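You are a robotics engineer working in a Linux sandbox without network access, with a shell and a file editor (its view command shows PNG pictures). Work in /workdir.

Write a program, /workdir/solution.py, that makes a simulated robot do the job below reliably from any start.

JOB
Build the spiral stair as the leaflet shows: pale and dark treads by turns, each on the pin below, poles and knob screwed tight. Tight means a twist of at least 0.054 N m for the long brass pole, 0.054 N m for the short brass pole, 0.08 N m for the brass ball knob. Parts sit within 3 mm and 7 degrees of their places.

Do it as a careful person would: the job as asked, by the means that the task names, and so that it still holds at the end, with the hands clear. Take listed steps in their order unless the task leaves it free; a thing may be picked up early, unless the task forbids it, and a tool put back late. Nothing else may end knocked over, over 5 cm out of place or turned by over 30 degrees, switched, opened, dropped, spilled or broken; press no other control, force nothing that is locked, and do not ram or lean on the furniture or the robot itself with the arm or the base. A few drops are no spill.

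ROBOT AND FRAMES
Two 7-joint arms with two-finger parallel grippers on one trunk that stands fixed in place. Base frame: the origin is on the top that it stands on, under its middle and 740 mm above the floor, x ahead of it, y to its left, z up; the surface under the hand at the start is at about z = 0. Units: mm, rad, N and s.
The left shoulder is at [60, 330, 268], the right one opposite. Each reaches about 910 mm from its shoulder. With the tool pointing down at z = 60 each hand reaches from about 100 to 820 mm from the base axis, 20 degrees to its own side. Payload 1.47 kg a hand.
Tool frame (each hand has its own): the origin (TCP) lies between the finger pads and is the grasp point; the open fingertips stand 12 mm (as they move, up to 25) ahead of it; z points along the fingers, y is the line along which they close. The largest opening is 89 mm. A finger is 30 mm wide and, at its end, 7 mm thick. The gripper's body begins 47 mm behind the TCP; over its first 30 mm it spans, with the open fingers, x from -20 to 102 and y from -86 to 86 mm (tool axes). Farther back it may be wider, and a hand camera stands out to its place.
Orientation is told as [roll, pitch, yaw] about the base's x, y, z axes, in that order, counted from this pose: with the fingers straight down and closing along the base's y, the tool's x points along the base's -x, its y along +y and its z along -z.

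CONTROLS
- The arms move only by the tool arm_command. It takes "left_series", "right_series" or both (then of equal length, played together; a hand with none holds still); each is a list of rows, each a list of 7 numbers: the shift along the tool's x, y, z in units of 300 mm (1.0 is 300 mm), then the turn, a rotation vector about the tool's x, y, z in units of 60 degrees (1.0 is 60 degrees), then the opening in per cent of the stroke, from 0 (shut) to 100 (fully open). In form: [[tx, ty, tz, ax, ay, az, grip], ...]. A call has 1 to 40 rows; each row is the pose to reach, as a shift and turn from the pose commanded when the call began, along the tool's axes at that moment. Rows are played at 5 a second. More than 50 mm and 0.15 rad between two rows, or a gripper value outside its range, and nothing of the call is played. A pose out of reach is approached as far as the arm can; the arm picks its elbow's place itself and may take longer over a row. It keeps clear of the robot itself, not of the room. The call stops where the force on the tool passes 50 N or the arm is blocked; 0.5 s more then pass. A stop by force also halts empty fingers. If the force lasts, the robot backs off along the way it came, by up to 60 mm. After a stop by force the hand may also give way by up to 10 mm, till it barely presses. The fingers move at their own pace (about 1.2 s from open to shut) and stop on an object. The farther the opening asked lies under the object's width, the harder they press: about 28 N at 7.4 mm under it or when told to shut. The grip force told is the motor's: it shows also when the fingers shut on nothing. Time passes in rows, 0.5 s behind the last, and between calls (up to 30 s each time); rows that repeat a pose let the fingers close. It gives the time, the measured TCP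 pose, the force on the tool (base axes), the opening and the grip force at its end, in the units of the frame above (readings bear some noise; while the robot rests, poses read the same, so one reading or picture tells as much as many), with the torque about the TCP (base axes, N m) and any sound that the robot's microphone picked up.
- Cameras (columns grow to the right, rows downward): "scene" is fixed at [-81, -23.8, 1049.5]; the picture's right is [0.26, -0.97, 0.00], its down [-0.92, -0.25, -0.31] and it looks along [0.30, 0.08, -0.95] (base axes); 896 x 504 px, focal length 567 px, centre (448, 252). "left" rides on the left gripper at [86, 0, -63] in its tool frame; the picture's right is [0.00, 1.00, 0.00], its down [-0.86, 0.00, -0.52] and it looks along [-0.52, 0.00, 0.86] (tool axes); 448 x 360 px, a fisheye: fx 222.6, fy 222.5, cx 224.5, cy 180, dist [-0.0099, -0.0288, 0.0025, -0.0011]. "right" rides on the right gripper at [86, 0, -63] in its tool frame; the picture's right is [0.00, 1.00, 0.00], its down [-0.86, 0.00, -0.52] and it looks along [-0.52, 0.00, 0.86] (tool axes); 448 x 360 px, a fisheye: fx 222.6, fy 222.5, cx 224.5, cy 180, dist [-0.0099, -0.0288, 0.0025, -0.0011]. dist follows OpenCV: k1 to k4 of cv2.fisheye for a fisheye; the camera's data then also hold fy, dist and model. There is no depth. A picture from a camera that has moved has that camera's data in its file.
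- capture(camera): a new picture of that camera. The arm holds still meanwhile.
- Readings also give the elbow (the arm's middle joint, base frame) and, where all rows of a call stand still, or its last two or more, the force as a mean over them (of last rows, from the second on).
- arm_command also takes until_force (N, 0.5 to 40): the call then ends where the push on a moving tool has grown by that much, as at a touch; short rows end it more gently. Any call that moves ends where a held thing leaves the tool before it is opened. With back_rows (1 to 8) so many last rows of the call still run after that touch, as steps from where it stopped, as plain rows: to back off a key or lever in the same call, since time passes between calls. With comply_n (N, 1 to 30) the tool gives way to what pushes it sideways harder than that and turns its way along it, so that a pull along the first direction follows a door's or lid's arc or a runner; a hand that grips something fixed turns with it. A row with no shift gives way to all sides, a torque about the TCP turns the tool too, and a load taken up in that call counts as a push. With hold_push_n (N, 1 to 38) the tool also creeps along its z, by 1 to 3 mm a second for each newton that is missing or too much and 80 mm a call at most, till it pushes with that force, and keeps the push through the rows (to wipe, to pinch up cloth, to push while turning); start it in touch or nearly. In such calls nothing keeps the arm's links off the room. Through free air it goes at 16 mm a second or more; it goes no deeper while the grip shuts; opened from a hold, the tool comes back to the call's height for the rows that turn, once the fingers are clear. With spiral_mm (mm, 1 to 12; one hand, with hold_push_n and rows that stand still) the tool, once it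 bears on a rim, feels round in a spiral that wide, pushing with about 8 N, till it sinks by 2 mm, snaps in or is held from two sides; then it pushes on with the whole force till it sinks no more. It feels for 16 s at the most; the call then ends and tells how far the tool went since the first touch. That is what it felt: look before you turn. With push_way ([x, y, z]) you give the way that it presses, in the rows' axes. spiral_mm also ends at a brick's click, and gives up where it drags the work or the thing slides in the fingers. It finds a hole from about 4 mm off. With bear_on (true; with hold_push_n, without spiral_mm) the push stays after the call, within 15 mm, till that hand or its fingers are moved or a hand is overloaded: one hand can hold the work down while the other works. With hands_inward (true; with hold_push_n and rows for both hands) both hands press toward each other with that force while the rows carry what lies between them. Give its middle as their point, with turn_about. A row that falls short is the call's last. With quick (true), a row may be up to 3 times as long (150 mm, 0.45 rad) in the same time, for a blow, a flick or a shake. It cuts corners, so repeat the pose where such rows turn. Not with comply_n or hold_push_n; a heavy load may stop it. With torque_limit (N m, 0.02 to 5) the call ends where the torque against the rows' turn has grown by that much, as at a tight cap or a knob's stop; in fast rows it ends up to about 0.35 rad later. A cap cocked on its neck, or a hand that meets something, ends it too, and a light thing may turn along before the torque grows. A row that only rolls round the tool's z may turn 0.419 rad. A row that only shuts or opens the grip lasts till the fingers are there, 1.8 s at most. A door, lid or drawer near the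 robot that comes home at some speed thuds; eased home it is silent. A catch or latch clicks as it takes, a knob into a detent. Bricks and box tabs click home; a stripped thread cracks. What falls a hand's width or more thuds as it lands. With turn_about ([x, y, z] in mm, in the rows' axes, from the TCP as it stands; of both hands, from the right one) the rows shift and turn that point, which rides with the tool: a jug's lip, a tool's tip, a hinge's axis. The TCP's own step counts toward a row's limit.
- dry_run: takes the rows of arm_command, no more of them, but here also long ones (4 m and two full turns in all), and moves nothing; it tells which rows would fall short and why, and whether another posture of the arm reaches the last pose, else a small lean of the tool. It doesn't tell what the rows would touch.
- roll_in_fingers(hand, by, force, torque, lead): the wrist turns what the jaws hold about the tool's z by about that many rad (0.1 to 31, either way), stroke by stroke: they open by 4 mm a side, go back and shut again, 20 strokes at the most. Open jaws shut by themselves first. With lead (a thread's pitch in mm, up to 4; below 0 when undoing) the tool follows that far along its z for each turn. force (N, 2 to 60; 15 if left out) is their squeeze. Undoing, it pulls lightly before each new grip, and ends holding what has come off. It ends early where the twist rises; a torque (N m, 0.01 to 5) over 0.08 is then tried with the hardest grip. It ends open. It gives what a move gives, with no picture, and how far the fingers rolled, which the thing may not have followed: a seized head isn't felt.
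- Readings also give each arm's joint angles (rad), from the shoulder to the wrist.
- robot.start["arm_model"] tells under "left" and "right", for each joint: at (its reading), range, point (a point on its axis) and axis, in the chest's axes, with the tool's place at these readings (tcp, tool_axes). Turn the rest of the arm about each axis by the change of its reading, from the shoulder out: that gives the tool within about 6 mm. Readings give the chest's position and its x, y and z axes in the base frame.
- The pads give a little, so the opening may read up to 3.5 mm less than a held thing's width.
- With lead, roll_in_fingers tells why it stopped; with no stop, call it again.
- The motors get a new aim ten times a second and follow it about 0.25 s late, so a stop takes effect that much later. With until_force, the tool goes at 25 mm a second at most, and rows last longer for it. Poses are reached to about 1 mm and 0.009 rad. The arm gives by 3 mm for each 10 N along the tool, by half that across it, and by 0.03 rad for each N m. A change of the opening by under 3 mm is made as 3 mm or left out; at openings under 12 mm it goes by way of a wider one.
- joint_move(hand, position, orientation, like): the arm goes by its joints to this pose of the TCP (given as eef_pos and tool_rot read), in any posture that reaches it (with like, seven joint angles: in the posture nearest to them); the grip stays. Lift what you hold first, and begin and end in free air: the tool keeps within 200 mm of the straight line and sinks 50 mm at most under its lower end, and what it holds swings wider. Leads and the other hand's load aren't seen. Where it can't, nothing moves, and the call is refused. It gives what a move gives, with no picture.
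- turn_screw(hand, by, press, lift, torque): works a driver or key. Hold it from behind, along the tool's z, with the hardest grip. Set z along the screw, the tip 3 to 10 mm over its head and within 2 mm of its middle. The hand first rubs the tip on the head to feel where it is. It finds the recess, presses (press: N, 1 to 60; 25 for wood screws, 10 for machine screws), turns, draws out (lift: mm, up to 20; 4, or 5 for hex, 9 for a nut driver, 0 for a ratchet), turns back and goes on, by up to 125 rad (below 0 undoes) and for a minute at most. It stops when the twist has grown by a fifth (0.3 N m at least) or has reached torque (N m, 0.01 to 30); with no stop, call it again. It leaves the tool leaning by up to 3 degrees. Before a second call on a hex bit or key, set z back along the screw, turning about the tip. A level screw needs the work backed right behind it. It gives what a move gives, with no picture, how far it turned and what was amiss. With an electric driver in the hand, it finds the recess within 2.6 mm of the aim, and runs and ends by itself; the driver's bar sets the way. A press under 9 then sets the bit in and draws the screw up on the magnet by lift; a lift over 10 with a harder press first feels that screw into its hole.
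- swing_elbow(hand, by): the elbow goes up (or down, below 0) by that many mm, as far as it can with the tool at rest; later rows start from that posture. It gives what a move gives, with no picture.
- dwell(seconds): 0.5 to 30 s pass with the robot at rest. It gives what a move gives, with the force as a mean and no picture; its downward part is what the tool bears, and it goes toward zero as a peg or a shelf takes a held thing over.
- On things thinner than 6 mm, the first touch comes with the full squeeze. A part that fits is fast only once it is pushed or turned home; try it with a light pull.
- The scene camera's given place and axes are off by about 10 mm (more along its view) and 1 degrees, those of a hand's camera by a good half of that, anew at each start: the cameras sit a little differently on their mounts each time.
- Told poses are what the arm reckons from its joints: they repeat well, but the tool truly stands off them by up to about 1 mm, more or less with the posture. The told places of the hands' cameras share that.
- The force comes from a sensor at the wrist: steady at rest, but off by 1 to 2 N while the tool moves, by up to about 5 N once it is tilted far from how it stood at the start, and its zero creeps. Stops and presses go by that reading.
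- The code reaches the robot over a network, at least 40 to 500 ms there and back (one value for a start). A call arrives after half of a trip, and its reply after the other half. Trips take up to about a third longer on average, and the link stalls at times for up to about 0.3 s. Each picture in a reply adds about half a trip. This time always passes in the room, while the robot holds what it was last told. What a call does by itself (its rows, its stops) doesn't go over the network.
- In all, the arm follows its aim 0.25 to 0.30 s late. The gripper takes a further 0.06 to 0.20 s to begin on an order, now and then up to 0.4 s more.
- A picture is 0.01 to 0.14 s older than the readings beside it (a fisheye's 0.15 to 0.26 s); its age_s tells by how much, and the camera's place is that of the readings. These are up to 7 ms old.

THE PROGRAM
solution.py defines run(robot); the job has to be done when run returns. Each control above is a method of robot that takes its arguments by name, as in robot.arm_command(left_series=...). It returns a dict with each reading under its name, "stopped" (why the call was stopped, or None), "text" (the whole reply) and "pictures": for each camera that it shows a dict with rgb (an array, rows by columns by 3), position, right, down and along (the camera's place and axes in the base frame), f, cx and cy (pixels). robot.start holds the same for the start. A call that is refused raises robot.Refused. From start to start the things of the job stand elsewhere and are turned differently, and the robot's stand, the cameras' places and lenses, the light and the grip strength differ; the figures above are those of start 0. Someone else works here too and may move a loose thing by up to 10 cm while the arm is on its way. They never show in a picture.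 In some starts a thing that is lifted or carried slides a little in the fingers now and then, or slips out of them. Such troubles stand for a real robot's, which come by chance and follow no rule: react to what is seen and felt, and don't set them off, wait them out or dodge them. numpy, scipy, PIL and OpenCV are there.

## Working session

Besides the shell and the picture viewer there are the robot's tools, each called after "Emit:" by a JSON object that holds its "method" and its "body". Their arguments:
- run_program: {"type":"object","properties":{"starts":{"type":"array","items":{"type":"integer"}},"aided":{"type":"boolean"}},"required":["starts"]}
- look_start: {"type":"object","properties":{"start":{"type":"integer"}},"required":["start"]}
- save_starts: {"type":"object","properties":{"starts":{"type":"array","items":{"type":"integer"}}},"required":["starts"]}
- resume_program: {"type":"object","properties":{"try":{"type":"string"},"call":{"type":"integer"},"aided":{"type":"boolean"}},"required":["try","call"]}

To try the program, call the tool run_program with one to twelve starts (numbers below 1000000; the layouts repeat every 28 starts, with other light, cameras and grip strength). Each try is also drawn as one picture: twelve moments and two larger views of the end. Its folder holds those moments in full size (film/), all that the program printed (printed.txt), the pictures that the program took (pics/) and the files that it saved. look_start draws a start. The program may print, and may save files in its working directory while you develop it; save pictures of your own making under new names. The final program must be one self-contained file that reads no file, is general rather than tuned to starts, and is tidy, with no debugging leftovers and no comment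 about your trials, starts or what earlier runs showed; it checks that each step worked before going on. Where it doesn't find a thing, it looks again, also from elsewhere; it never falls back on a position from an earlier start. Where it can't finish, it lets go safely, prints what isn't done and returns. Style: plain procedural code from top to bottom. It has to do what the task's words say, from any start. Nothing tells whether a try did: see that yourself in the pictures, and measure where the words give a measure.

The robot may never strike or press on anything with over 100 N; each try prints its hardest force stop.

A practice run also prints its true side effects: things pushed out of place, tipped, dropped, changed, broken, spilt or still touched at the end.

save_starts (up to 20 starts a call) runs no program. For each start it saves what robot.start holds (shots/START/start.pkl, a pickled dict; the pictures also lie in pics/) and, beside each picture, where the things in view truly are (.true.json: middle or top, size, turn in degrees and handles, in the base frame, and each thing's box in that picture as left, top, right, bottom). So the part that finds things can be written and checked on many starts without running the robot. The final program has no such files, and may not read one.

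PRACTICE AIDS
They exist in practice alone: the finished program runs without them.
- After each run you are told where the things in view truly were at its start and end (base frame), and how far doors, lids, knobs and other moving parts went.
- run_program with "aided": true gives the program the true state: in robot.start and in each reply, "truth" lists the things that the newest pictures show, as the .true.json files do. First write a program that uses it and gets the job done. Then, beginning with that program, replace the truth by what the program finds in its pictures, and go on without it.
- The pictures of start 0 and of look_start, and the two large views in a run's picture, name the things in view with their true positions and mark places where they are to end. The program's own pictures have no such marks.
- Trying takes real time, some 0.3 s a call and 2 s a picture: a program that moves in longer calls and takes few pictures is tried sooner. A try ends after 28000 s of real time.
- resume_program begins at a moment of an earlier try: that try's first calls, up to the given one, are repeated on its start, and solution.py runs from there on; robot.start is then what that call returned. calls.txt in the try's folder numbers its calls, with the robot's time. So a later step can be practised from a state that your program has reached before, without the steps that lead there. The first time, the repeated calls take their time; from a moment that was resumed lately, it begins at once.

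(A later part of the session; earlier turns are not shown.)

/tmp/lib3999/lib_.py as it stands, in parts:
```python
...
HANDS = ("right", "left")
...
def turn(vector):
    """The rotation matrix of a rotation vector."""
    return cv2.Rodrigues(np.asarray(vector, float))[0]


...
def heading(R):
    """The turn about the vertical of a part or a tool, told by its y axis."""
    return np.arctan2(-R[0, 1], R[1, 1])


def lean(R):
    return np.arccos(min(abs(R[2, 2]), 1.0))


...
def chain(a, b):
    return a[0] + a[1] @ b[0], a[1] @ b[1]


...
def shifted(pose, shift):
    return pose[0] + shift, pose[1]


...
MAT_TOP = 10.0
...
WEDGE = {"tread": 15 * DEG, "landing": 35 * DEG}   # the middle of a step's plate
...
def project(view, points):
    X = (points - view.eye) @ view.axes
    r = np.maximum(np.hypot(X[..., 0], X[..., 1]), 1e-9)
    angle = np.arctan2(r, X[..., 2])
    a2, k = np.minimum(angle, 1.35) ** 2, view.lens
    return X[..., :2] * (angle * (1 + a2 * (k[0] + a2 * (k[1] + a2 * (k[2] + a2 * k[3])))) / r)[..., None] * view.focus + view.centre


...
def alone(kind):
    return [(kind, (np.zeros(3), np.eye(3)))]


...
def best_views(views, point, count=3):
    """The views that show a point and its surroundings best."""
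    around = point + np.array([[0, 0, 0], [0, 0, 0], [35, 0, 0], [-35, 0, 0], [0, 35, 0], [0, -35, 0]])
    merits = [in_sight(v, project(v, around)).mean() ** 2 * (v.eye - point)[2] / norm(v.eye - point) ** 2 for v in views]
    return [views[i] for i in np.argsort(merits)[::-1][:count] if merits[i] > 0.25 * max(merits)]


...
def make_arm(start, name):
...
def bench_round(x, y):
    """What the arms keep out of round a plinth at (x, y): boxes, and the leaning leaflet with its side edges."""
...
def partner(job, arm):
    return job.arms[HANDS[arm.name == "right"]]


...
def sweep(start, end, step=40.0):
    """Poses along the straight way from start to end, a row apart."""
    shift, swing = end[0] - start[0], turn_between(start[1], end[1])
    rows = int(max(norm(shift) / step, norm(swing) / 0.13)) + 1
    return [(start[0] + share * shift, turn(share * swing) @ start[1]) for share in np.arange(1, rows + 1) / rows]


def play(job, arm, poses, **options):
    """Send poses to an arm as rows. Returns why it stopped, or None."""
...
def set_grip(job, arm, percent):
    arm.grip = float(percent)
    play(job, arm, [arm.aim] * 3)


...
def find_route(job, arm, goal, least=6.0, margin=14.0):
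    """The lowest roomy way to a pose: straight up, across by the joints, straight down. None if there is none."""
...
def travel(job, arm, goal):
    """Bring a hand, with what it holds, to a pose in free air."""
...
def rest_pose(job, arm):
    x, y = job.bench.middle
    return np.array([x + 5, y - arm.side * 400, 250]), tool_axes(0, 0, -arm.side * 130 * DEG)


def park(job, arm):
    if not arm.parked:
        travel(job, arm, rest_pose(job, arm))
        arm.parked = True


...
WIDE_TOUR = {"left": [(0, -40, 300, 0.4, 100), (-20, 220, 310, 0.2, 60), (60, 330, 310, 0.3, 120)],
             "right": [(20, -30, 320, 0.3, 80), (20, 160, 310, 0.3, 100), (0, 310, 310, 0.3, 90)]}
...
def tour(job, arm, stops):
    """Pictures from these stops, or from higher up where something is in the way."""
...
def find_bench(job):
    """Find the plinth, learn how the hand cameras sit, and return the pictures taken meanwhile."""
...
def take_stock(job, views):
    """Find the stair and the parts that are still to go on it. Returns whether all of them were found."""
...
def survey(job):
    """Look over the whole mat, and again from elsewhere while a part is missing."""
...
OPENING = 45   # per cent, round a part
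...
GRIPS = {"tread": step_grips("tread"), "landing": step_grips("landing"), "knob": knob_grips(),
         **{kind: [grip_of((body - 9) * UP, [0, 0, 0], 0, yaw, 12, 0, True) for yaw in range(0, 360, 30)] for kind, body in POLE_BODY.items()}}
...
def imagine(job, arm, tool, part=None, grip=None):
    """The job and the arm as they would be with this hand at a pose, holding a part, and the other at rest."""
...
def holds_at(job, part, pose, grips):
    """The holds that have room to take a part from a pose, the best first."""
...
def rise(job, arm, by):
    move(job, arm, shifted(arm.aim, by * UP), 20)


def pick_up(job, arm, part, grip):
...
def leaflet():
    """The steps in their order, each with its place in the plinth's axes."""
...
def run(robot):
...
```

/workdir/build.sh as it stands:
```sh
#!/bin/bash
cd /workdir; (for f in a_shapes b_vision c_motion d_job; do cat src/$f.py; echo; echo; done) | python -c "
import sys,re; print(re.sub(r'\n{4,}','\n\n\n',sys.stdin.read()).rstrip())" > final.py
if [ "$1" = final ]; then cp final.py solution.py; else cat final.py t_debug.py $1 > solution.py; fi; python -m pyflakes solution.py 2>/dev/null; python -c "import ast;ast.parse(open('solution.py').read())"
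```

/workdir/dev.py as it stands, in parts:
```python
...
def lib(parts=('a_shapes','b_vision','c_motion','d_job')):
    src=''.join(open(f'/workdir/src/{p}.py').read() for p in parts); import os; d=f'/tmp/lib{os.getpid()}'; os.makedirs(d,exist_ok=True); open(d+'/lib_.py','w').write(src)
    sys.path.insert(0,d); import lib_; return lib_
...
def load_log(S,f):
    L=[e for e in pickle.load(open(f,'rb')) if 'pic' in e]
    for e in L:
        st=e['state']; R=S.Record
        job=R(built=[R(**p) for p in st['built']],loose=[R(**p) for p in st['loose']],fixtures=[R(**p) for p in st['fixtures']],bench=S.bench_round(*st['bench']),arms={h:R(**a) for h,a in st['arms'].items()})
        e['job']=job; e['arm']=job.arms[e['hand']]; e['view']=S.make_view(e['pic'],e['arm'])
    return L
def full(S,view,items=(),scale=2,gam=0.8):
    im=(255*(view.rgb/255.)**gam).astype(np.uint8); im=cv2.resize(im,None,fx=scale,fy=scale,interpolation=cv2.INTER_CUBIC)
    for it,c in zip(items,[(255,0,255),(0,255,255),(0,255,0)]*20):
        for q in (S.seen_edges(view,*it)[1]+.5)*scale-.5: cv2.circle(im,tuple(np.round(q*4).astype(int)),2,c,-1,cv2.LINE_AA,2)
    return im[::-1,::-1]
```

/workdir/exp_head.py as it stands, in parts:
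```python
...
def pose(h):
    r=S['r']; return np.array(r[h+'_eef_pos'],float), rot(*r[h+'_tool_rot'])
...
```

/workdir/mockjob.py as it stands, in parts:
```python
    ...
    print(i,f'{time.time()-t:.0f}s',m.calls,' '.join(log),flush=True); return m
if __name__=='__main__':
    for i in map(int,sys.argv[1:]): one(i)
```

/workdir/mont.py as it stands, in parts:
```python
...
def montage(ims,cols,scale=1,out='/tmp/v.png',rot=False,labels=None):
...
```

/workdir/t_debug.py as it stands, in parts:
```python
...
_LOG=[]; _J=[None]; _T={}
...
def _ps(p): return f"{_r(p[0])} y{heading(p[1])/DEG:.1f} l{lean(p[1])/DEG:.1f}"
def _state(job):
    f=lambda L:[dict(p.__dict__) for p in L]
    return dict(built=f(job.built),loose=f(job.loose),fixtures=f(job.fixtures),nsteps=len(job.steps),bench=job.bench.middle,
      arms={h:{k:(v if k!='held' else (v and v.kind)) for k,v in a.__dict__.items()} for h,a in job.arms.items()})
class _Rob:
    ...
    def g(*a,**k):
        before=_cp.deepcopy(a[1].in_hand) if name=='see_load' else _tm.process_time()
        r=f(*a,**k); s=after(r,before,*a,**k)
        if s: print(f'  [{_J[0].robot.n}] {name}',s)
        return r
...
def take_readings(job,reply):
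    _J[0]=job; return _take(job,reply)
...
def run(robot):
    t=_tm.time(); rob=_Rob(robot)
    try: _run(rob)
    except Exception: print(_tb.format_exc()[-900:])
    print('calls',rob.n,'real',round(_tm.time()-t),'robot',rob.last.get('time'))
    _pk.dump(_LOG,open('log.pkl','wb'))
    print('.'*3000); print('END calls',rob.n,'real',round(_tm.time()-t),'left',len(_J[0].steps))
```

View /workdir/runs/025_start0/film.png

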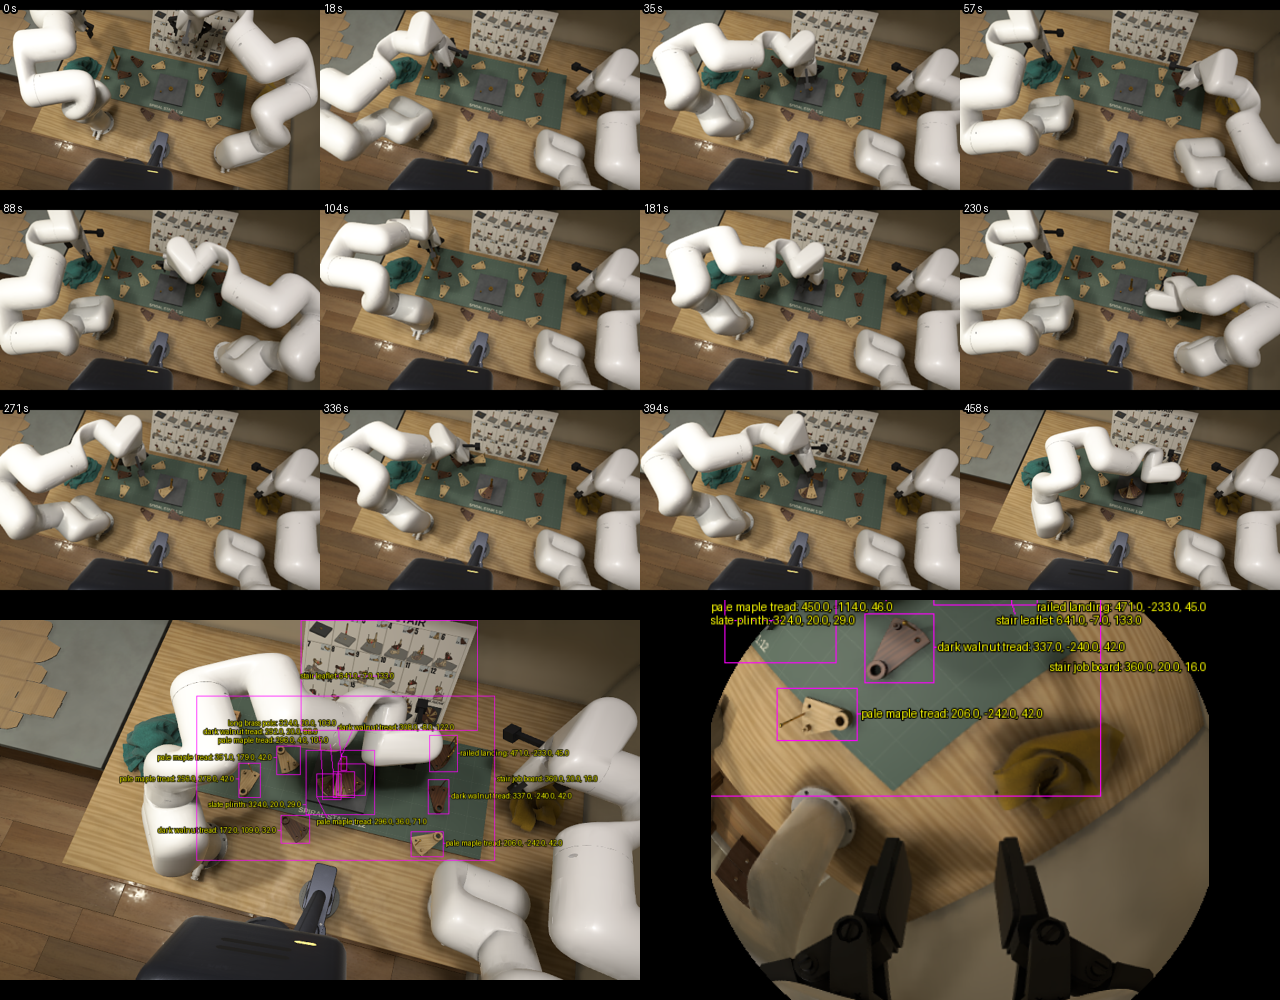

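```bash
cd /workdir && cat > /tmp/sl.py <<'E'
import sys,pickle,numpy as np
sys.path.insert(0,'/workdir')
from dev import *
S=lib(); ims=[]
for r in ('025_start0','025_start15'):
    L=load_log(S,f'/workdir/runs/{r}/log.pkl'); e=L[-1]
    T=e['truth']; T=T['things'] if isinstance(T,dict) else T
    for t in T:
        if 'tread' in t['name'] and t['centre'][2]<60: print(t)
    print(e['arm'].width,e['arm'].pose[0]); ims.append(full(S,e['view'],scale=1.5))
cv2.imwrite('/tmp/v.png',np.hstack(ims)[...,::-1])
E
python /tmp/sl.py; cat mont.py
```

```text
{'name': 'pale maple tread', 'centre': [206.0, -242.0, 42.0], 'size': [80.0, 55.0, 65.0], 'yaw': 114.0, 'tilt': 0, 'foot_top_z': [10.0, 75.0]}
{'name': 'dark walnut tread', 'centre': [172.0, 109.0, 32.0], 'size': [80.0, 55.0, 65.0], 'yaw': -132.0, 'tilt': 0, 'foot_top_z': [0.0, 65.0]}
{'name': 'dark walnut tread', 'centre': [458.0, 249.0, 42.0], 'size': [80.0, 55.0, 65.0], 'yaw': -130.0, 'tilt': 0, 'foot_top_z': [10.0, 75.0]}
{'name': 'pale maple tread', 'centre': [256.0, 278.0, 42.0], 'size': [80.0, 55.0, 65.0], 'yaw': -15.0, 'tilt': 0, 'foot_top_z': [10.0, 75.0]}
{'name': 'dark walnut tread', 'centre': [337.0, -240.0, 42.0], 'size': [80.0, 55.0, 65.0], 'yaw': -6.0, 'tilt': 0, 'foot_top_z': [10.0, 75.0]}
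{'name': 'pale maple tread', 'centre': [450.0, -114.0, 46.0], 'size': [80.0, 55.0, 65.0], 'yaw': -74.0, 'tilt': 90, 'foot_top_z': [-1.0, 93.0]}
{'name': 'pale maple tread', 'centre': [351.0, 179.0, 42.0], 'size': [80.0, 55.0, 65.0], 'yaw': -153.0, 'tilt': 0, 'foot_top_z': [10.0, 75.0]}
0.0 [ 419.3 -129.1  116.5]
{'name': 'pale maple tread', 'centre': [150.0, -215.0, 34.0], 'size': [80.0, 55.0, 65.0], 'yaw': 28.0, 'tilt': 12, 'foot_top_z': [-6.0, 74.0]}
{'name': 'dark walnut tread', 'centre': [466.0, 278.0, 42.0], 'size': [80.0, 55.0, 65.0], 'yaw': -15.0, 'tilt': 0, 'foot_top_z': [10.0, 75.0]}
{'name': 'pale maple tread', 'centre': [256.0, 278.0, 42.0], 'size': [80.0, 55.0, 65.0], 'yaw': -15.0, 'tilt': 0, 'foot_top_z': [10.0, 75.0]}
{'name': 'dark walnut tread', 'centre': [288.0, -163.0, 42.0], 'size': [80.0, 55.0, 65.0], 'yaw': 14.0, 'tilt': 0, 'foot_top_z': [10.0, 75.0]}
0.0 [381.3 273.2 134.3]
import sys,pickle,cv2,numpy as np
def montage(ims,cols,scale=1,out='/tmp/v.png',rot=False,labels=None):
    ims=[cv2.resize(np.ascontiguousarray(i[::-1,::-1] if rot else i),None,fx=scale,fy=scale,interpolation=cv2.INTER_CUBIC) for i in ims]
    h=max(i.shape[0] for i in ims); w=max(i.shape[1] for i in ims)
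    M=np.zeros((h*((len(ims)+cols-1)//cols),w*cols,3),np.uint8)
    for k,i in enumerate(ims):
        i=np.ascontiguousarray(i)
        if labels: cv2.putText(i,str(labels[k]),(3,14),0,0.5,(255,255,0),1)
        M[k//cols*h:k//cols*h+i.shape[0],k%cols*w:k%cols*w+i.shape[1]]=i
    cv2.imwrite(out,M[...,::-1])
```

View /tmp/v.png

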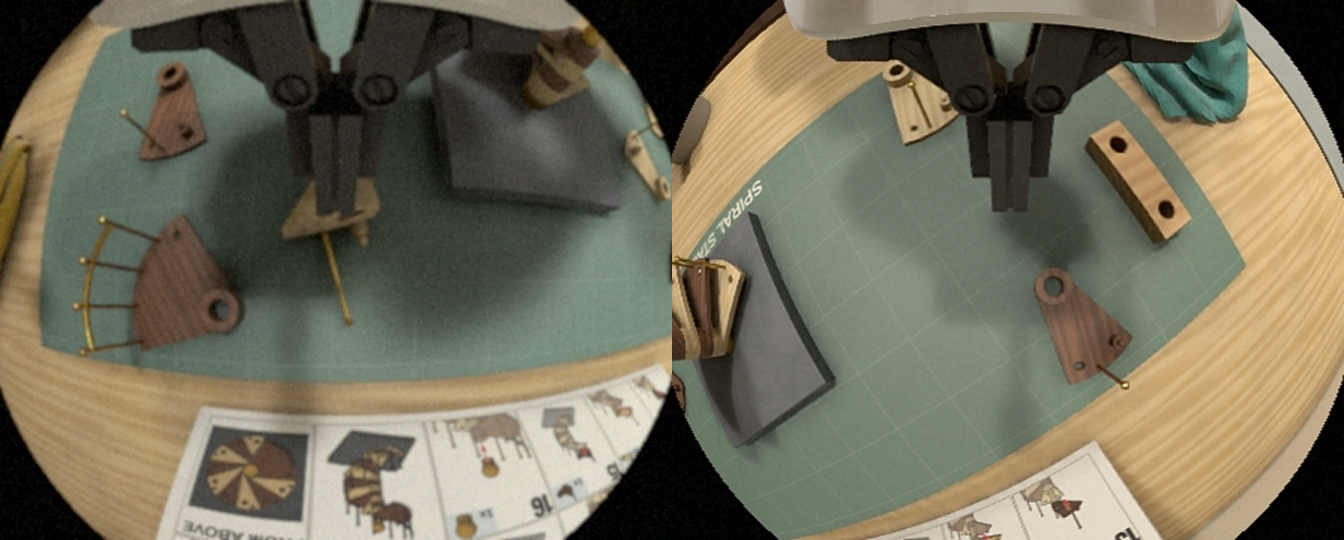

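```bash
cd /workdir
grep -v '^\.\.\.' runs/025_start3/printed.txt | awk '/choose knob/{f=1} f' | grep -v take_stock | cut -c1-160 | head -30; cat > /tmp/kn.py <<'E'
import sys,pickle,numpy as np
sys.path.insert(0,'/workdir')
from dev import *
S=lib(); ims=[]; lab=[]
L=load_log(S,f'/workdir/runs/025_start3/log.pkl')
for e in L:
    if e['n']>527 and e['n']<760 and 'tour' not in e['where']:
        k=[p for p in e['job'].loose if p.kind=='knob'][0]; T=e['truth']; T=T['things'] if isinstance(T,dict) else T
        t=[t for t in T if 'knob' in t['name']]; print(e['n'],e['where'][-2:],np.round(k.pose[0]),round(S.heading(k.pose[1])/S.DEG),[(x['centre'],x['yaw'],x['tilt']) for x in t])
        ims.append(full(S,e['view'],[(S.alone('knob'),e['arm'].held and S.chain(e['arm'].pose,e['arm'].in_hand) or k.pose)],scale=1)); lab.append(e['n'])
montage(ims,3,labels=lab)
E
python /tmp/kn.py
```

```text
  [527] choose knob: [309.9, 284.2, 17.2] y39.5 l81.0 13.6s left y-0 l81 w28 to [284.6, 181.0, 19.0] y-0.0 l81.0 > left y180 l53 w24 to [284.6, 181.0, 10.0] y45
knob: it is no longer where it was; trying again
knob: no hand has room to take it; trying again
knob: no hand has room to take it; trying again
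  [644] choose knob: [309.9, 284.3, 16.9] y38.2 l81.0 11.8s left y180 l81 w28 to [284.6, 181.0, 19.0] y-0.0 l81.0 > left y180 l53 w24 to [284.6, 181.0, 10.0] y4
  [657] pick_up [309.8, 282.1, 16.9] y44.2 l81.0 q0.47 w23.1
  [660] see_load q0.35 d[0.1, -1.4, -2.7] r[0.0, -5.9, 0.0] w23.1
  [663] feel True off [0.2, 0.4, 2.4] F[0.5, 0.2, -0.7] w23.1
knob: it is no longer where it was; trying again
  [691] choose knob: [314.8, 181.0, 16.0] y-172.5 l81.0 37.0s left y-0 l81 w28 to [299.6, 166.0, 19.0] y-0.0 l81.0 > left y180 l53 w24 to [299.6, 166.0, 10.0] y
  [703] pick_up [313.2, 181.5, 16.0] y-173.0 l81.0 q0.67 w23.1
  [709] see_load q0.74 d[-0.5, -0.7, -2.1] r[-0.0, -0.2, 0.2] w23.1
  [712] feel True off [0.1, 0.0, 2.2] F[0.3, 0.0, 0.2] w23.1
  [724] pick_up [296.5, 166.0, 18.0] y-0.4 l80.9 q0.66 w23.1
  [729] see_load q0.71 d[-3.4, 0.8, -4.0] r[0.0, -11.1, 0.1] w23.1
  [732] feel True off [-0.3, -0.1, 2.2] F[-0.3, -0.7, -1.7] w23.1
  [746] pick_up [302.8, 169.3, 9.1] y45.5 l0.4 q0.67 w22.9
  [750] see_load q0.68 d[-1.6, -0.6, -0.0] r[-0.2, 0.1, -0.0] w22.9
  [750] line_up stair [322.6, -81.7, 10.0] y1.4 l0.0 axis [323.6, -82.4, 244.0] tool [322.2, -81.7, 277.8] y-0.2 l0.2
  [753] feel True off [1.3, -0.0, 3.8] F[1.3, 0.6, 0.1] w22.9
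  [756] feel True off [-0.0, 0.3, 4.0] F[1.5, 0.5, -0.1] w22.9
  [759] feel True off [-1.6, -0.5, 6.8] F[-0.2, 0.7, 0.3] w22.9
  [762] feel True off [1.4, -0.2, 4.0] F[2.8, -2.4, -0.7] w22.9
  [765] feel True off [-0.7, 0.2, 6.9] F[0.3, 0.7, 0.2] w22.9
  [768] feel True off [0.1, 0.1, 6.8] F[-0.2, 0.6, 0.0] w22.9
  [771] feel True off [0.5, 0.9, 4.1] F[0.6, 1.4, -0.4] w22.9
  [774] feel True off [-1.1, -0.3, 4.2] F[0.0, 1.1, -0.7] w22.9
  [777] feel True off [0.1, -0.8, 4.2] F[-0.1, 0.6, -0.5] w22.9
  [780] feel True off [-0.0, -1.1, 4.3] F[0.5, -0.6, -0.2] w22.9
  [783] feel True off [0.3, 1.3, 6.9] F[-0.1, 0.9, 0.4] w22.9
533 ['pick_up', 'look'] [310. 284.  17.] 39 [([319.0, 293.0, 21.0], 113.0, 81)]
652 ['pick_up', 'look'] [310. 284.  17.] 38 [([319.0, 293.0, 21.0], 113.0, 81)]
660 ['put_down', 'look'] [310. 282.  17.] 44 [([298.0, 182.0, 98.0], 61.0, 82)]
668 ['pick_up', 'look'] [285. 181.  18.] 0 [([300.0, 180.0, 21.0], 59.0, 81)]
698 ['pick_up', 'look'] [315. 181.  16.] -173 [([300.0, 180.0, 21.0], 59.0, 81)]
709 ['put_down', 'look'] [313. 182.  16.] -173 [([313.0, 166.0, 99.0], -127.0, 81)]
719 ['pick_up', 'look'] [300. 166.  18.] 0 [([313.0, 166.0, 21.0], -128.0, 81)]
729 ['put_down', 'look'] [297. 166.  18.] 0 [([299.0, 165.0, 102.0], -123.0, 1)]
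741 ['pick_up', 'look'] [299. 166.   9.] 45 [([302.0, 169.0, 26.0], -123.0, 0)]
750 ['line_up', 'look'] [303. 169.   9.] 45 [([345.0, -80.0, 279.0], -169.0, 0)]
```

View /tmp/v.png

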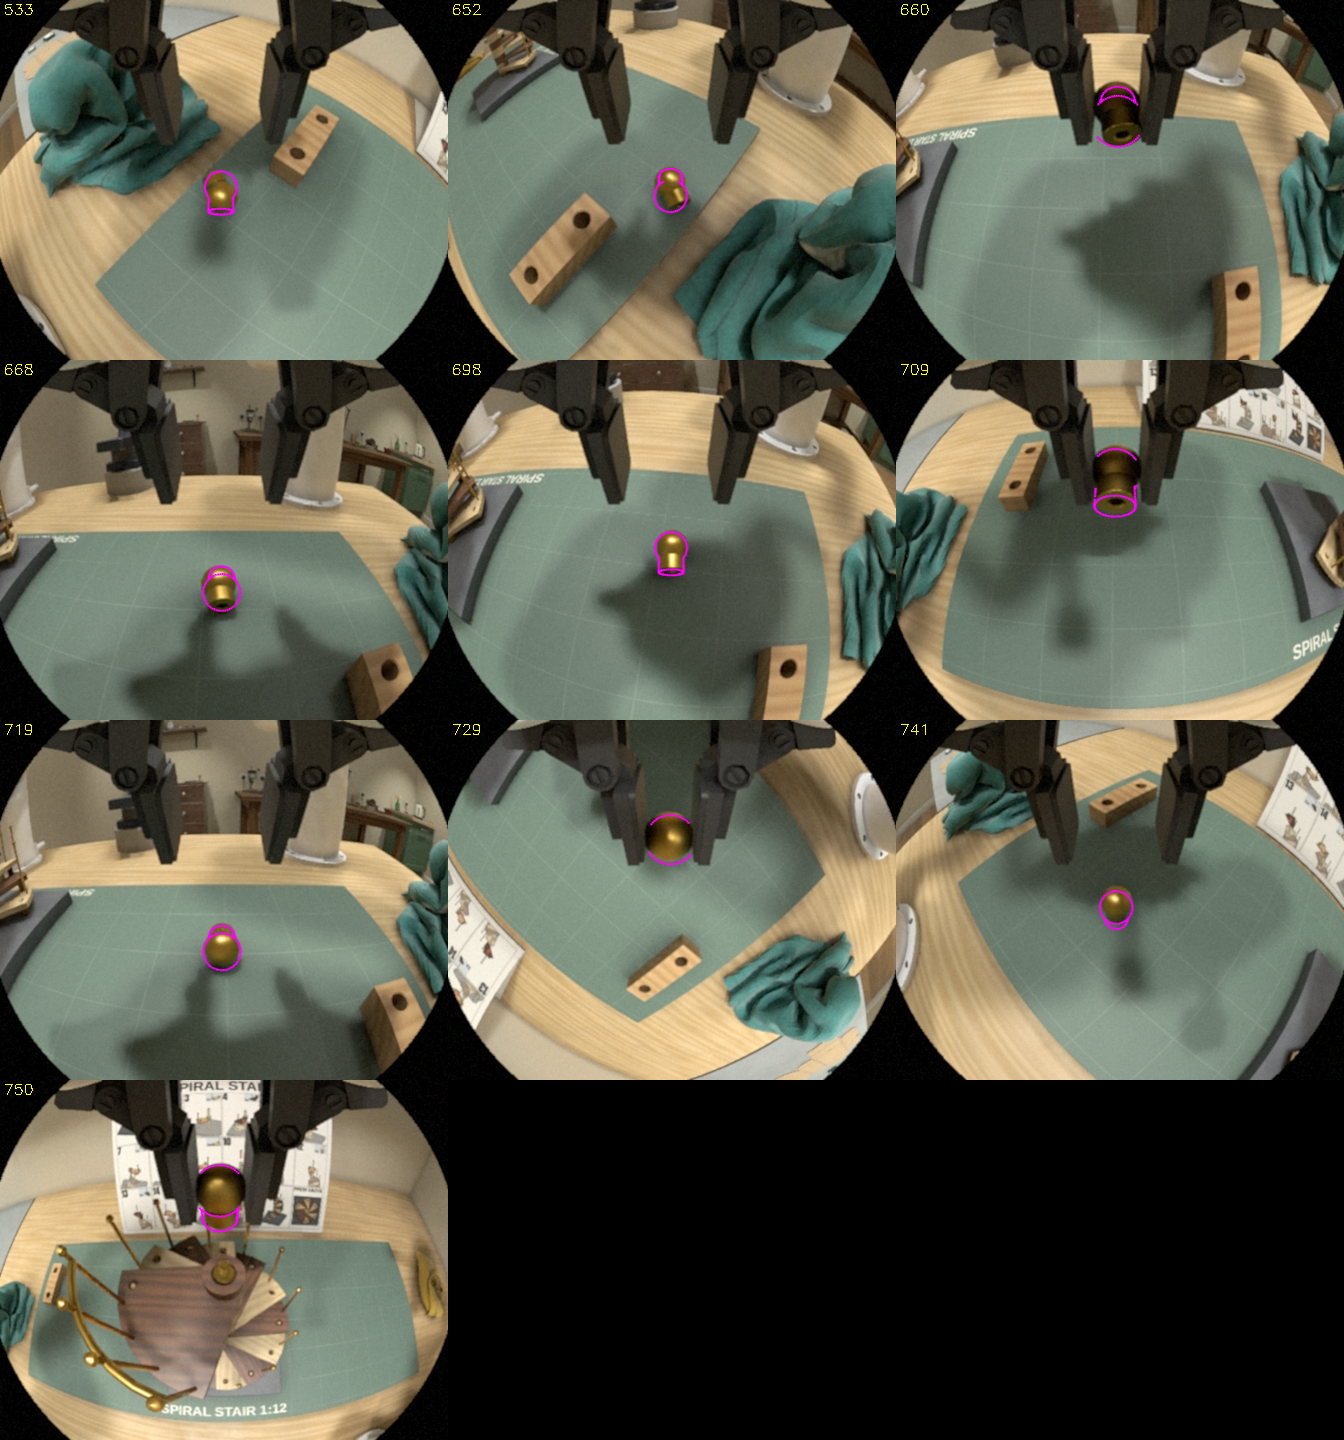

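```bash
cd /workdir && cat > t_x.py <<'E'
def _run(rob):
    nowhere = np.zeros(3), np.eye(3)
    job = Record(robot=rob, arms={name: make_arm(rob.start, name) for name in HANDS}, bench=bench_round(320, 0),
                 built=[Record(kind="plinth", place=nowhere, pose=shifted(nowhere, [320, 0, MAT_TOP]))], loose=[], fixtures=[], failed=[], steps=leaflet())
    take_readings(job, rob.start)
    for arm in job.arms.values(): arm.aim = arm.pose
    if not take_stock(job, find_bench(job)): survey(job)
    rng=np.random.default_rng(int(abs(rob.start['left_eef_pos'][0])*10))
    used=[]
    for kind in ['tread','tread','landing','tread','long pole','tread','knob','tread','short pole','tread','tread','tread']:
      try:
        for part in [p for p in job.loose if p.kind==kind and not any(p is u for u in used)]:
            H=holds_at(job,part,part.pose,[g for g in GRIPS[kind] if g.mounts or kind in('landing','knob')])
            H=[h for h in H[:5] if find_route(*imagine(job,h.arm,rest_pose(job,h.arm)),h.over)]
            if H: break
        else: continue
        used.append(part); arm=H[0].arm
        pick_up(job,arm,part,H[0].grip)
        for _ in range(20):
            f=rng.uniform(0,.9); p=arm.aim[0]*(1-f)+f*job.built[0].pose[0]; p[2]=rng.uniform(130,260)+(90 if 'pole' in kind else 0)
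            R=arm.aim[1]@turn([0,-rng.uniform(0,.9)*(kind in WEDGE),0])
            if find_route(job,arm,(p,R)): break
        travel(job,arm,(p,R)); at=chain(arm.pose,arm.in_hand)
        arm.grip=(arm.width+2)/.89; play(job,arm,[arm.aim]+sweep(arm.aim,shifted(arm.aim,[*rng.normal(0,10,2),10]),8))
        arm.held=None; job.loose=[q for q in job.loose if q is not part]
        print('DROP',kind,_ps(at)); _LOG.append(dict(n=rob.n,drop=kind,at=at,was=part.pose,where=['drop'],state=_cp.deepcopy(_state(job))))
        a,o=(at[0][:2]-job.bench.middle)*[1,-arm.side]
        tour(job,arm,[(a-70,o,240,.1,60),(a+30,o+70,240,.3,100),(a+30,o-70,240,.3,100),(a,o,300,.3,70)])
      except Trouble as t:
        print('T',t)
        for arm in job.arms.values():
            if not arm.parked: arm.held=None; set_grip(job,arm,OPENING); rise(job,arm,80)
    for arm in sorted(job.arms.values(), key=lambda arm: arm.parked):
        park(job, partner(job, arm)); tour(job,arm,WIDE_TOUR[arm.name])
E
./build.sh t_x.py; python - <<'E'
import re
s=open('/workdir/t_debug.py').read()
s=s.replace("print('.'*3000); print(","print(' '*3000); print(")
open('/workdir/t_debug.py','w').write(s)
E
./build.sh t_x.py
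```

```text
(no output)
```

Emit:
{"method": "run_program", "body": {"starts": [2,4,9], "aided": true}}

```text
start 2: the program ran to its end; ended at 585 s after 403 calls; force stops 0; side effects: none; picture: runs/026_start2/film.png
truly, at the start (base frame, mm): pale maple tread middle [236.0, -352.0, 42.0], turned 117.0 degrees; dark walnut tread middle [256.0, 78.0, 42.0], turned -15.0 degrees; pale maple tread middle [361.0, -222.0, 42.0], turned -15.0 degrees; dark walnut tread middle [506.0, 217.0, 42.0], turned -178.0 degrees; pale maple tread middle [469.0, 24.0, 42.0], turned -134.0 degrees; dark walnut tread middle [181.0, -225.0, 40.0], turned -144.0 degrees; pale maple tread middle [256.0, 178.0, 42.0], turned -15.0 degrees; dark walnut tread middle [361.0, -322.0, 42.0], turned -15.0 degrees; pale maple tread middle [466.0, -222.0, 42.0], turned -15.0 degrees; dark walnut tread middle [361.0, 178.0, 42.0], turned -15.0 degrees; pale maple tread middle [361.0, 78.0, 42.0], turned -15.0 degrees; railed landing middle [474.0, -323.0, 45.0], turned -35.0 degrees; long brass pole middle [438.0, 265.0, 74.0], turned 90.0 degrees; short brass pole middle [382.0, 265.0, 58.0], turned 90.0 degrees; brass ball knob middle [303.0, 249.0, 21.0], turned -103.0 degrees; slate plinth middle [325.0, -80.0, 29.0], turned -90.0 degrees
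truly, at the end (base frame, mm): pale maple tread middle [303.0, -358.0, 42.0], turned 130.0 degrees; dark walnut tread middle [331.0, -67.0, 84.0], turned -4.0 degrees; pale maple tread middle [310.0, -109.0, 67.0], turned -32.0 degrees; dark walnut tread middle [506.0, 217.0, 42.0], turned -178.0 degrees; pale maple tread middle [378.0, -61.0, 62.0], turned -130.0 degrees; dark walnut tread middle [181.0, -225.0, 40.0], turned -144.0 degrees; pale maple tread middle [266.0, 54.0, 22.0], turned -5.0 degrees; dark walnut tread middle [325.0, -207.0, 28.0], turned 43.0 degrees; pale maple tread middle [466.0, -222.0, 42.0], turned -15.0 degrees; dark walnut tread middle [266.0, 224.0, 11.0], turned 75.0 degrees; pale maple tread middle [380.0, 48.0, 42.0], turned -40.0 degrees; railed landing middle [353.0, -231.0, 45.0], turned -61.0 degrees; long brass pole middle [383.0, 50.0, 26.0], turned 45.0 degrees; short brass pole middle [335.0, -25.0, 76.0], turned 54.0 degrees; brass ball knob middle [322.0, 185.0, 21.0], turned -167.0 degrees; teal t-shirt middle [303.0, 445.0, 34.0], its own corners (two of the hem, then the upper outer ends) [[372.0, 445.0, 2.0], [316.0, 445.0, 1.0], [275.0, 539.0, 1.0], [362.0, 363.0, 5.0]], the middle of its top edge [212.0, 450.0, 2.0], 21% lying open
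                                                                                                                                                                                                                                                                                                                                                                                                                                                                                                                                                                                                                                                                                                                                                                                                                                                                                                                                                                                                                                                                                                                                                                                                                                                                                                                                                                                                                                                                                                                                                                                                                                                                                                                                                                                                                                                                                                                                                                                                                                                                                                                                                                                                                                                                                                                                                                                                                                                                                                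                                                                    
END calls 403 real 278 left 15

start 4: the program ran to its end; ended at 588 s after 385 calls; force stops 0; side effects: ss top was dropped, not set down; ss knob was dropped, not set down; ss pole was dropped, not set down; picture: runs/026_start4/film.png
truly, at the start (base frame, mm): pale maple tread middle [217.0, -322.0, 42.0], turned 86.0 degrees; dark walnut tread middle [256.0, 78.0, 42.0], turned -15.0 degrees; pale maple tread middle [349.0, -217.0, 42.0], turned -100.0 degrees; dark walnut tread middle [514.0, 222.0, 42.0], turned -62.0 degrees; pale maple tread middle [461.0, 6.0, 42.0], turned 79.0 degrees; dark walnut tread middle [256.0, -222.0, 42.0], turned -15.0 degrees; pale maple tread middle [256.0, 178.0, 42.0], turned -15.0 degrees; dark walnut tread middle [361.0, -322.0, 42.0], turned -15.0 degrees; pale maple tread middle [460.0, -199.0, 42.0], turned 70.0 degrees; dark walnut tread middle [361.0, 178.0, 42.0], turned -15.0 degrees; pale maple tread middle [361.0, 78.0, 42.0], turned -15.0 degrees; railed landing middle [505.0, -376.0, 45.0], turned -52.0 degrees; long brass pole middle [438.0, 265.0, 74.0], turned 90.0 degrees; short brass pole middle [382.0, 265.0, 58.0], turned 90.0 degrees; brass ball knob middle [284.0, 309.0, 21.0], turned -155.0 degrees; teal t-shirt middle [304.0, 445.0, 34.0], its own corners (two of the hem, then the upper outer ends) [[373.0, 445.0, 2.0], [316.0, 445.0, 1.0], [275.0, 539.0, 1.0], [363.0, 363.0, 5.0]], the middle of its top edge [213.0, 450.0, 2.0], 21% lying open
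truly, at the end (base frame, mm): pale maple tread middle [246.0, -327.0, 42.0], turned 89.0 degrees; dark walnut tread middle [335.0, -32.0, 64.0], turned 24.0 degrees; pale maple tread middle [349.0, -217.0, 42.0], turned -100.0 degrees; dark walnut tread middle [514.0, 222.0, 42.0], turned -62.0 degrees; pale maple tread middle [463.0, 7.0, 42.0], turned 75.0 degrees; dark walnut tread middle [256.0, -222.0, 42.0], turned -15.0 degrees; pale maple tread middle [282.0, -56.0, 68.0], turned 4.0 degrees; dark walnut tread middle [318.0, -119.0, 60.0], turned -5.0 degrees; pale maple tread middle [427.0, -240.0, 45.0], turned 107.0 degrees; dark walnut tread middle [294.0, 126.0, 42.0], turned 4.0 degrees; pale maple tread middle [361.0, 77.0, 42.0], turned -15.0 degrees; railed landing middle [434.0, -301.0, 45.0], turned -62.0 degrees; long brass pole middle [370.0, 53.0, 80.0], turned 74.0 degrees; short brass pole middle [437.0, 43.0, 16.0], turned 180.0 degrees; brass ball knob middle [308.0, 87.0, 21.0], turned -75.0 degrees; teal t-shirt middle [304.0, 445.0, 34.0], its own corners (two of the hem, then the upper outer ends) [[373.0, 445.0, 2.0], [316.0, 445.0, 1.0], [275.0, 539.0, 1.0], [363.0, 363.0, 5.0]], the middle of its top edge [213.0, 450.0, 2.0], 21% lying open
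                                                                                                                                                                                                                                                                                                                                                                                                                                                                                                                                                                                                                                                                                                                                                                                                                                                                                                                                                                                                                                                                                                                                                                                                                                                                                                                                                                                                                                                                                                                                                                                                                                                                                                                                                                                                                                                                                                                                                                                                                                                                                                                                                                                                                                                                                                                                                                                                                                                                                                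                                                                    
END calls 385 real 270 left 15

start 9: the program ran to its end; ended at 571 s after 391 calls; force stops 0; side effects: none; picture: runs/026_start9/film.png
truly, at the start (base frame, mm): pale maple tread middle [254.0, -353.0, 42.0], turned -174.0 degrees; dark walnut tread middle [153.0, 18.0, 32.0], turned 53.0 degrees; pale maple tread middle [361.0, -222.0, 42.0], turned -15.0 degrees; dark walnut tread middle [466.0, 178.0, 42.0], turned -15.0 degrees; pale maple tread middle [479.0, -31.0, 42.0], turned 81.0 degrees; dark walnut tread middle [156.0, -186.0, 32.0], turned 55.0 degrees; pale maple tread middle [256.0, 178.0, 42.0], turned -15.0 degrees; dark walnut tread middle [361.0, -322.0, 42.0], turned -15.0 degrees; pale maple tread middle [458.0, -166.0, 42.0], turned 101.0 degrees; dark walnut tread middle [361.0, 178.0, 42.0], turned -15.0 degrees; pale maple tread middle [361.0, 78.0, 42.0], turned -15.0 degrees; railed landing middle [474.0, -323.0, 45.0], turned -35.0 degrees; long brass pole middle [438.0, 265.0, 74.0], turned 90.0 degrees; short brass pole middle [382.0, 265.0, 58.0], turned 90.0 degrees; brass ball knob middle [269.0, 260.0, 21.0], turned -8.0 degrees; stair leaflet middle [644.0, -80.0, 133.0], turned -91.0 degrees
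truly, at the end (base frame, mm): pale maple tread middle [326.0, -170.0, 51.0], turned 160.0 degrees; dark walnut tread middle [153.0, 18.0, 32.0], turned 53.0 degrees; pale maple tread middle [289.0, -195.0, 42.0], turned -31.0 degrees; dark walnut tread middle [479.0, 174.0, 42.0], turned -25.0 degrees; pale maple tread middle [516.0, -51.0, 26.0], turned 150.0 degrees; dark walnut tread middle [156.0, -186.0, 32.0], turned 55.0 degrees; pale maple tread middle [252.0, 51.0, 42.0], turned -7.0 degrees; dark walnut tread middle [360.0, -325.0, 42.0], turned -18.0 degrees; pale maple tread middle [475.0, -214.0, 42.0], turned 103.0 degrees; dark walnut tread middle [299.0, 118.0, 42.0], turned 1.0 degrees; pale maple tread middle [361.0, 78.0, 42.0], turned -15.0 degrees; railed landing middle [390.0, -262.0, 45.0], turned -20.0 degrees; long brass pole middle [477.0, 169.0, 22.0], turned 137.0 degrees; short brass pole middle [375.0, 227.0, 58.0], turned 52.0 degrees; brass ball knob middle [175.0, 110.0, 11.0], turned 148.0 degrees; teal t-shirt middle [303.0, 445.0, 34.0], its own corners (two of the hem, then the upper outer ends) [[372.0, 445.0, 2.0], [316.0, 445.0, 1.0], [275.0, 539.0, 1.0], [362.0, 363.0, 5.0]], the middle of its top edge [212.0, 450.0, 2.0], 21% lying open
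                                                                                                                                                                                                                                                                                                                                                                                                                                                                                                                                                                                                                                                                                                                                                                                                                                                                                                                                                                                                                                                                                                                                                                                                                                                                                                                                                                                                                                                                                                                                                                                                                                                                                                                                                                                                                                                                                                                                                                                                                                                                                                                                                                                                                                                                                                                                                                                                                                                                                                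                                                                    
END calls 391 real 278 left 15
```

```bash
cd /workdir
cat > drops.py <<'E'
import sys,pickle,numpy as np
sys.path.insert(0,'/workdir')
from dev import *
def drops(S,runs=('026_start2','026_start4','026_start9')):
    out=[]
    for r in runs:
        f=f'/workdir/runs/{r}/log.pkl'; A=pickle.load(open(f,'rb')); L=load_log(S,f)
        for i,d in enumerate(A):
            if 'drop' not in d: continue
            ns=[]
            for e in A[i+1:i+5]:
                if 'pic' in e and 'tour' in e['where']: ns.append(e['n'])
                else: break
            E=[e for e in L if e['n'] in ns]; prev=[e for e in L if e['n']<d['n']]
            tt=lambda e:e['truth']['things'] if isinstance(e['truth'],dict) else e['truth']
            old=[t for e in prev for t in tt(e)]; key={'long pole':'long','short pole':'short'}.get(d['drop'],d['drop'])
            new=[t for e in E for t in tt(e) if key in t['name'] and all(np.abs(np.subtract(t['centre'],o['centre'])).max()>4 or t['name']!=o['name'] for o in old)]
            if E: out.append(S.Record(run=r,kind=d['drop'],at=d['at'],views=[e['view'] for e in E],job=E[0]['job'],true=new[-1] if new else None))
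    return out
if __name__=='__main__':
    S=lib(); ims=[]; lab=[]
    for i,d in enumerate(drops(S)):
        t=d.true; print(i,d.run[-2:],d.kind,'from',np.round(d.at[0]),round(S.lean(d.at[1])/S.DEG),len(d.views),t and (t['centre'],t['tilt']))
        if not t: continue
        v=S.best_views(d.views,np.array(t['centre']),1)[0]; u=S.project(v,np.array(t['centre'],float)).astype(int)
        im=np.pad(v.rgb.astype(np.uint8),((70,70),(70,70),(0,0)))[u[1]+10:u[1]+130,u[0]+10:u[0]+130]; ims.append(im); lab.append(f"{i} t{t['tilt']}")
    montage(ims,9,1.25,labels=lab,rot=True)
E
python drops.py
```

```text
0 t2 tread from [270.   5. 101.] 51 4 ([264.0, 54.0, 22.0], 90)
1 t2 tread from [ 333. -106.  179.] 9 4 ([307.0, -105.0, 67.0], 18)
2 t2 landing from [ 372. -236.  139.] 38 4 ([356.0, -234.0, 45.0], 0)
3 t2 tread from [316. 103. 154.] 28 4 ([302.0, 169.0, 11.0], 117)
4 t2 long pole from [382.  91. 215.] 0 4 ([383.0, 50.0, 26.0], 81)
5 t2 tread from [ 314. -241.  118.] 42 3 ([325.0, -207.0, 28.0], 90)
6 t2 knob from [318. -45. 167.] 81 4 ([322.0, 185.0, 21.0], 82)
7 t2 tread from [ 283. -334.  167.] 30 4 ([303.0, -358.0, 42.0], 0)
8 t2 short pole from [334. -25. 264.] 0 4 ([335.0, -25.0, 76.0], 0)
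9 t2 tread from [360. -53. 117.] 4 4 ([378.0, -59.0, 62.0], 15)
10 t2 tread from [316. -52. 200.] 4 4 ([331.0, -67.0, 84.0], 69)
11 t4 tread from [295. -44. 152.] 47 4 ([283.0, -56.0, 68.0], 11)
12 t4 landing from [ 425. -310.  130.] 23 4 ([432.0, -300.0, 52.0], 15)
13 t4 tread from [ 414. -189.  213.] 25 4 ([408.0, -240.0, 51.0], 15)
14 t4 long pole from [368.  54. 183.] 0 4 ([370.0, 54.0, 80.0], 0)
15 t4 tread from [ 250. -308.  110.] 22 4 ([246.0, -327.0, 42.0], 0)
16 t4 knob from [293.  88. 142.] 81 4 ([307.0, 88.0, 21.0], 82)
17 t4 tread from [ 323. -138.  106.] 27 4 ([427.0, -240.0, 45.0], 5)
18 t4 short pole from [363. 155. 254.] 0 4 ([363.0, 155.0, 64.0], 0)
19 t4 tread from [311. 117. 173.] 37 4 ([288.0, 135.0, 44.0], 25)
20 t4 tread from [310. -62. 117.] 26 4 ([294.0, 126.0, 42.0], 0)
21 t9 tread from [277.  58. 144.] 1 4 ([253.0, 52.0, 42.0], 0)
22 t9 tread from [ 474. -194.  118.] 21 4 ([475.0, -214.0, 42.0], 0)
23 t9 landing from [ 393. -274.  118.] 32 4 ([391.0, -265.0, 51.0], 0)
24 t9 tread from [ 305. -199.  135.] 51 4 ([286.0, -187.0, 42.0], 0)
25 t9 long pole from [407. 168. 189.] 0 4 ([406.0, 168.0, 74.0], 0)
26 t9 tread from [430. -76. 131.] 25 4 ([516.0, -51.0, 26.0], 110)
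27 t9 knob from [321.   3. 128.] 81 4 ([175.0, 110.0, 11.0], 82)
28 t9 short pole from [377. 227. 265.] 0 4 ([375.0, 227.0, 58.0], 0)
29 t9 tread from [318. 126. 133.] 25 4 ([299.0, 118.0, 42.0], 0)
30 t9 tread from [ 322. -178.  139.] 43 4 ([289.0, -195.0, 42.0], 0)
```

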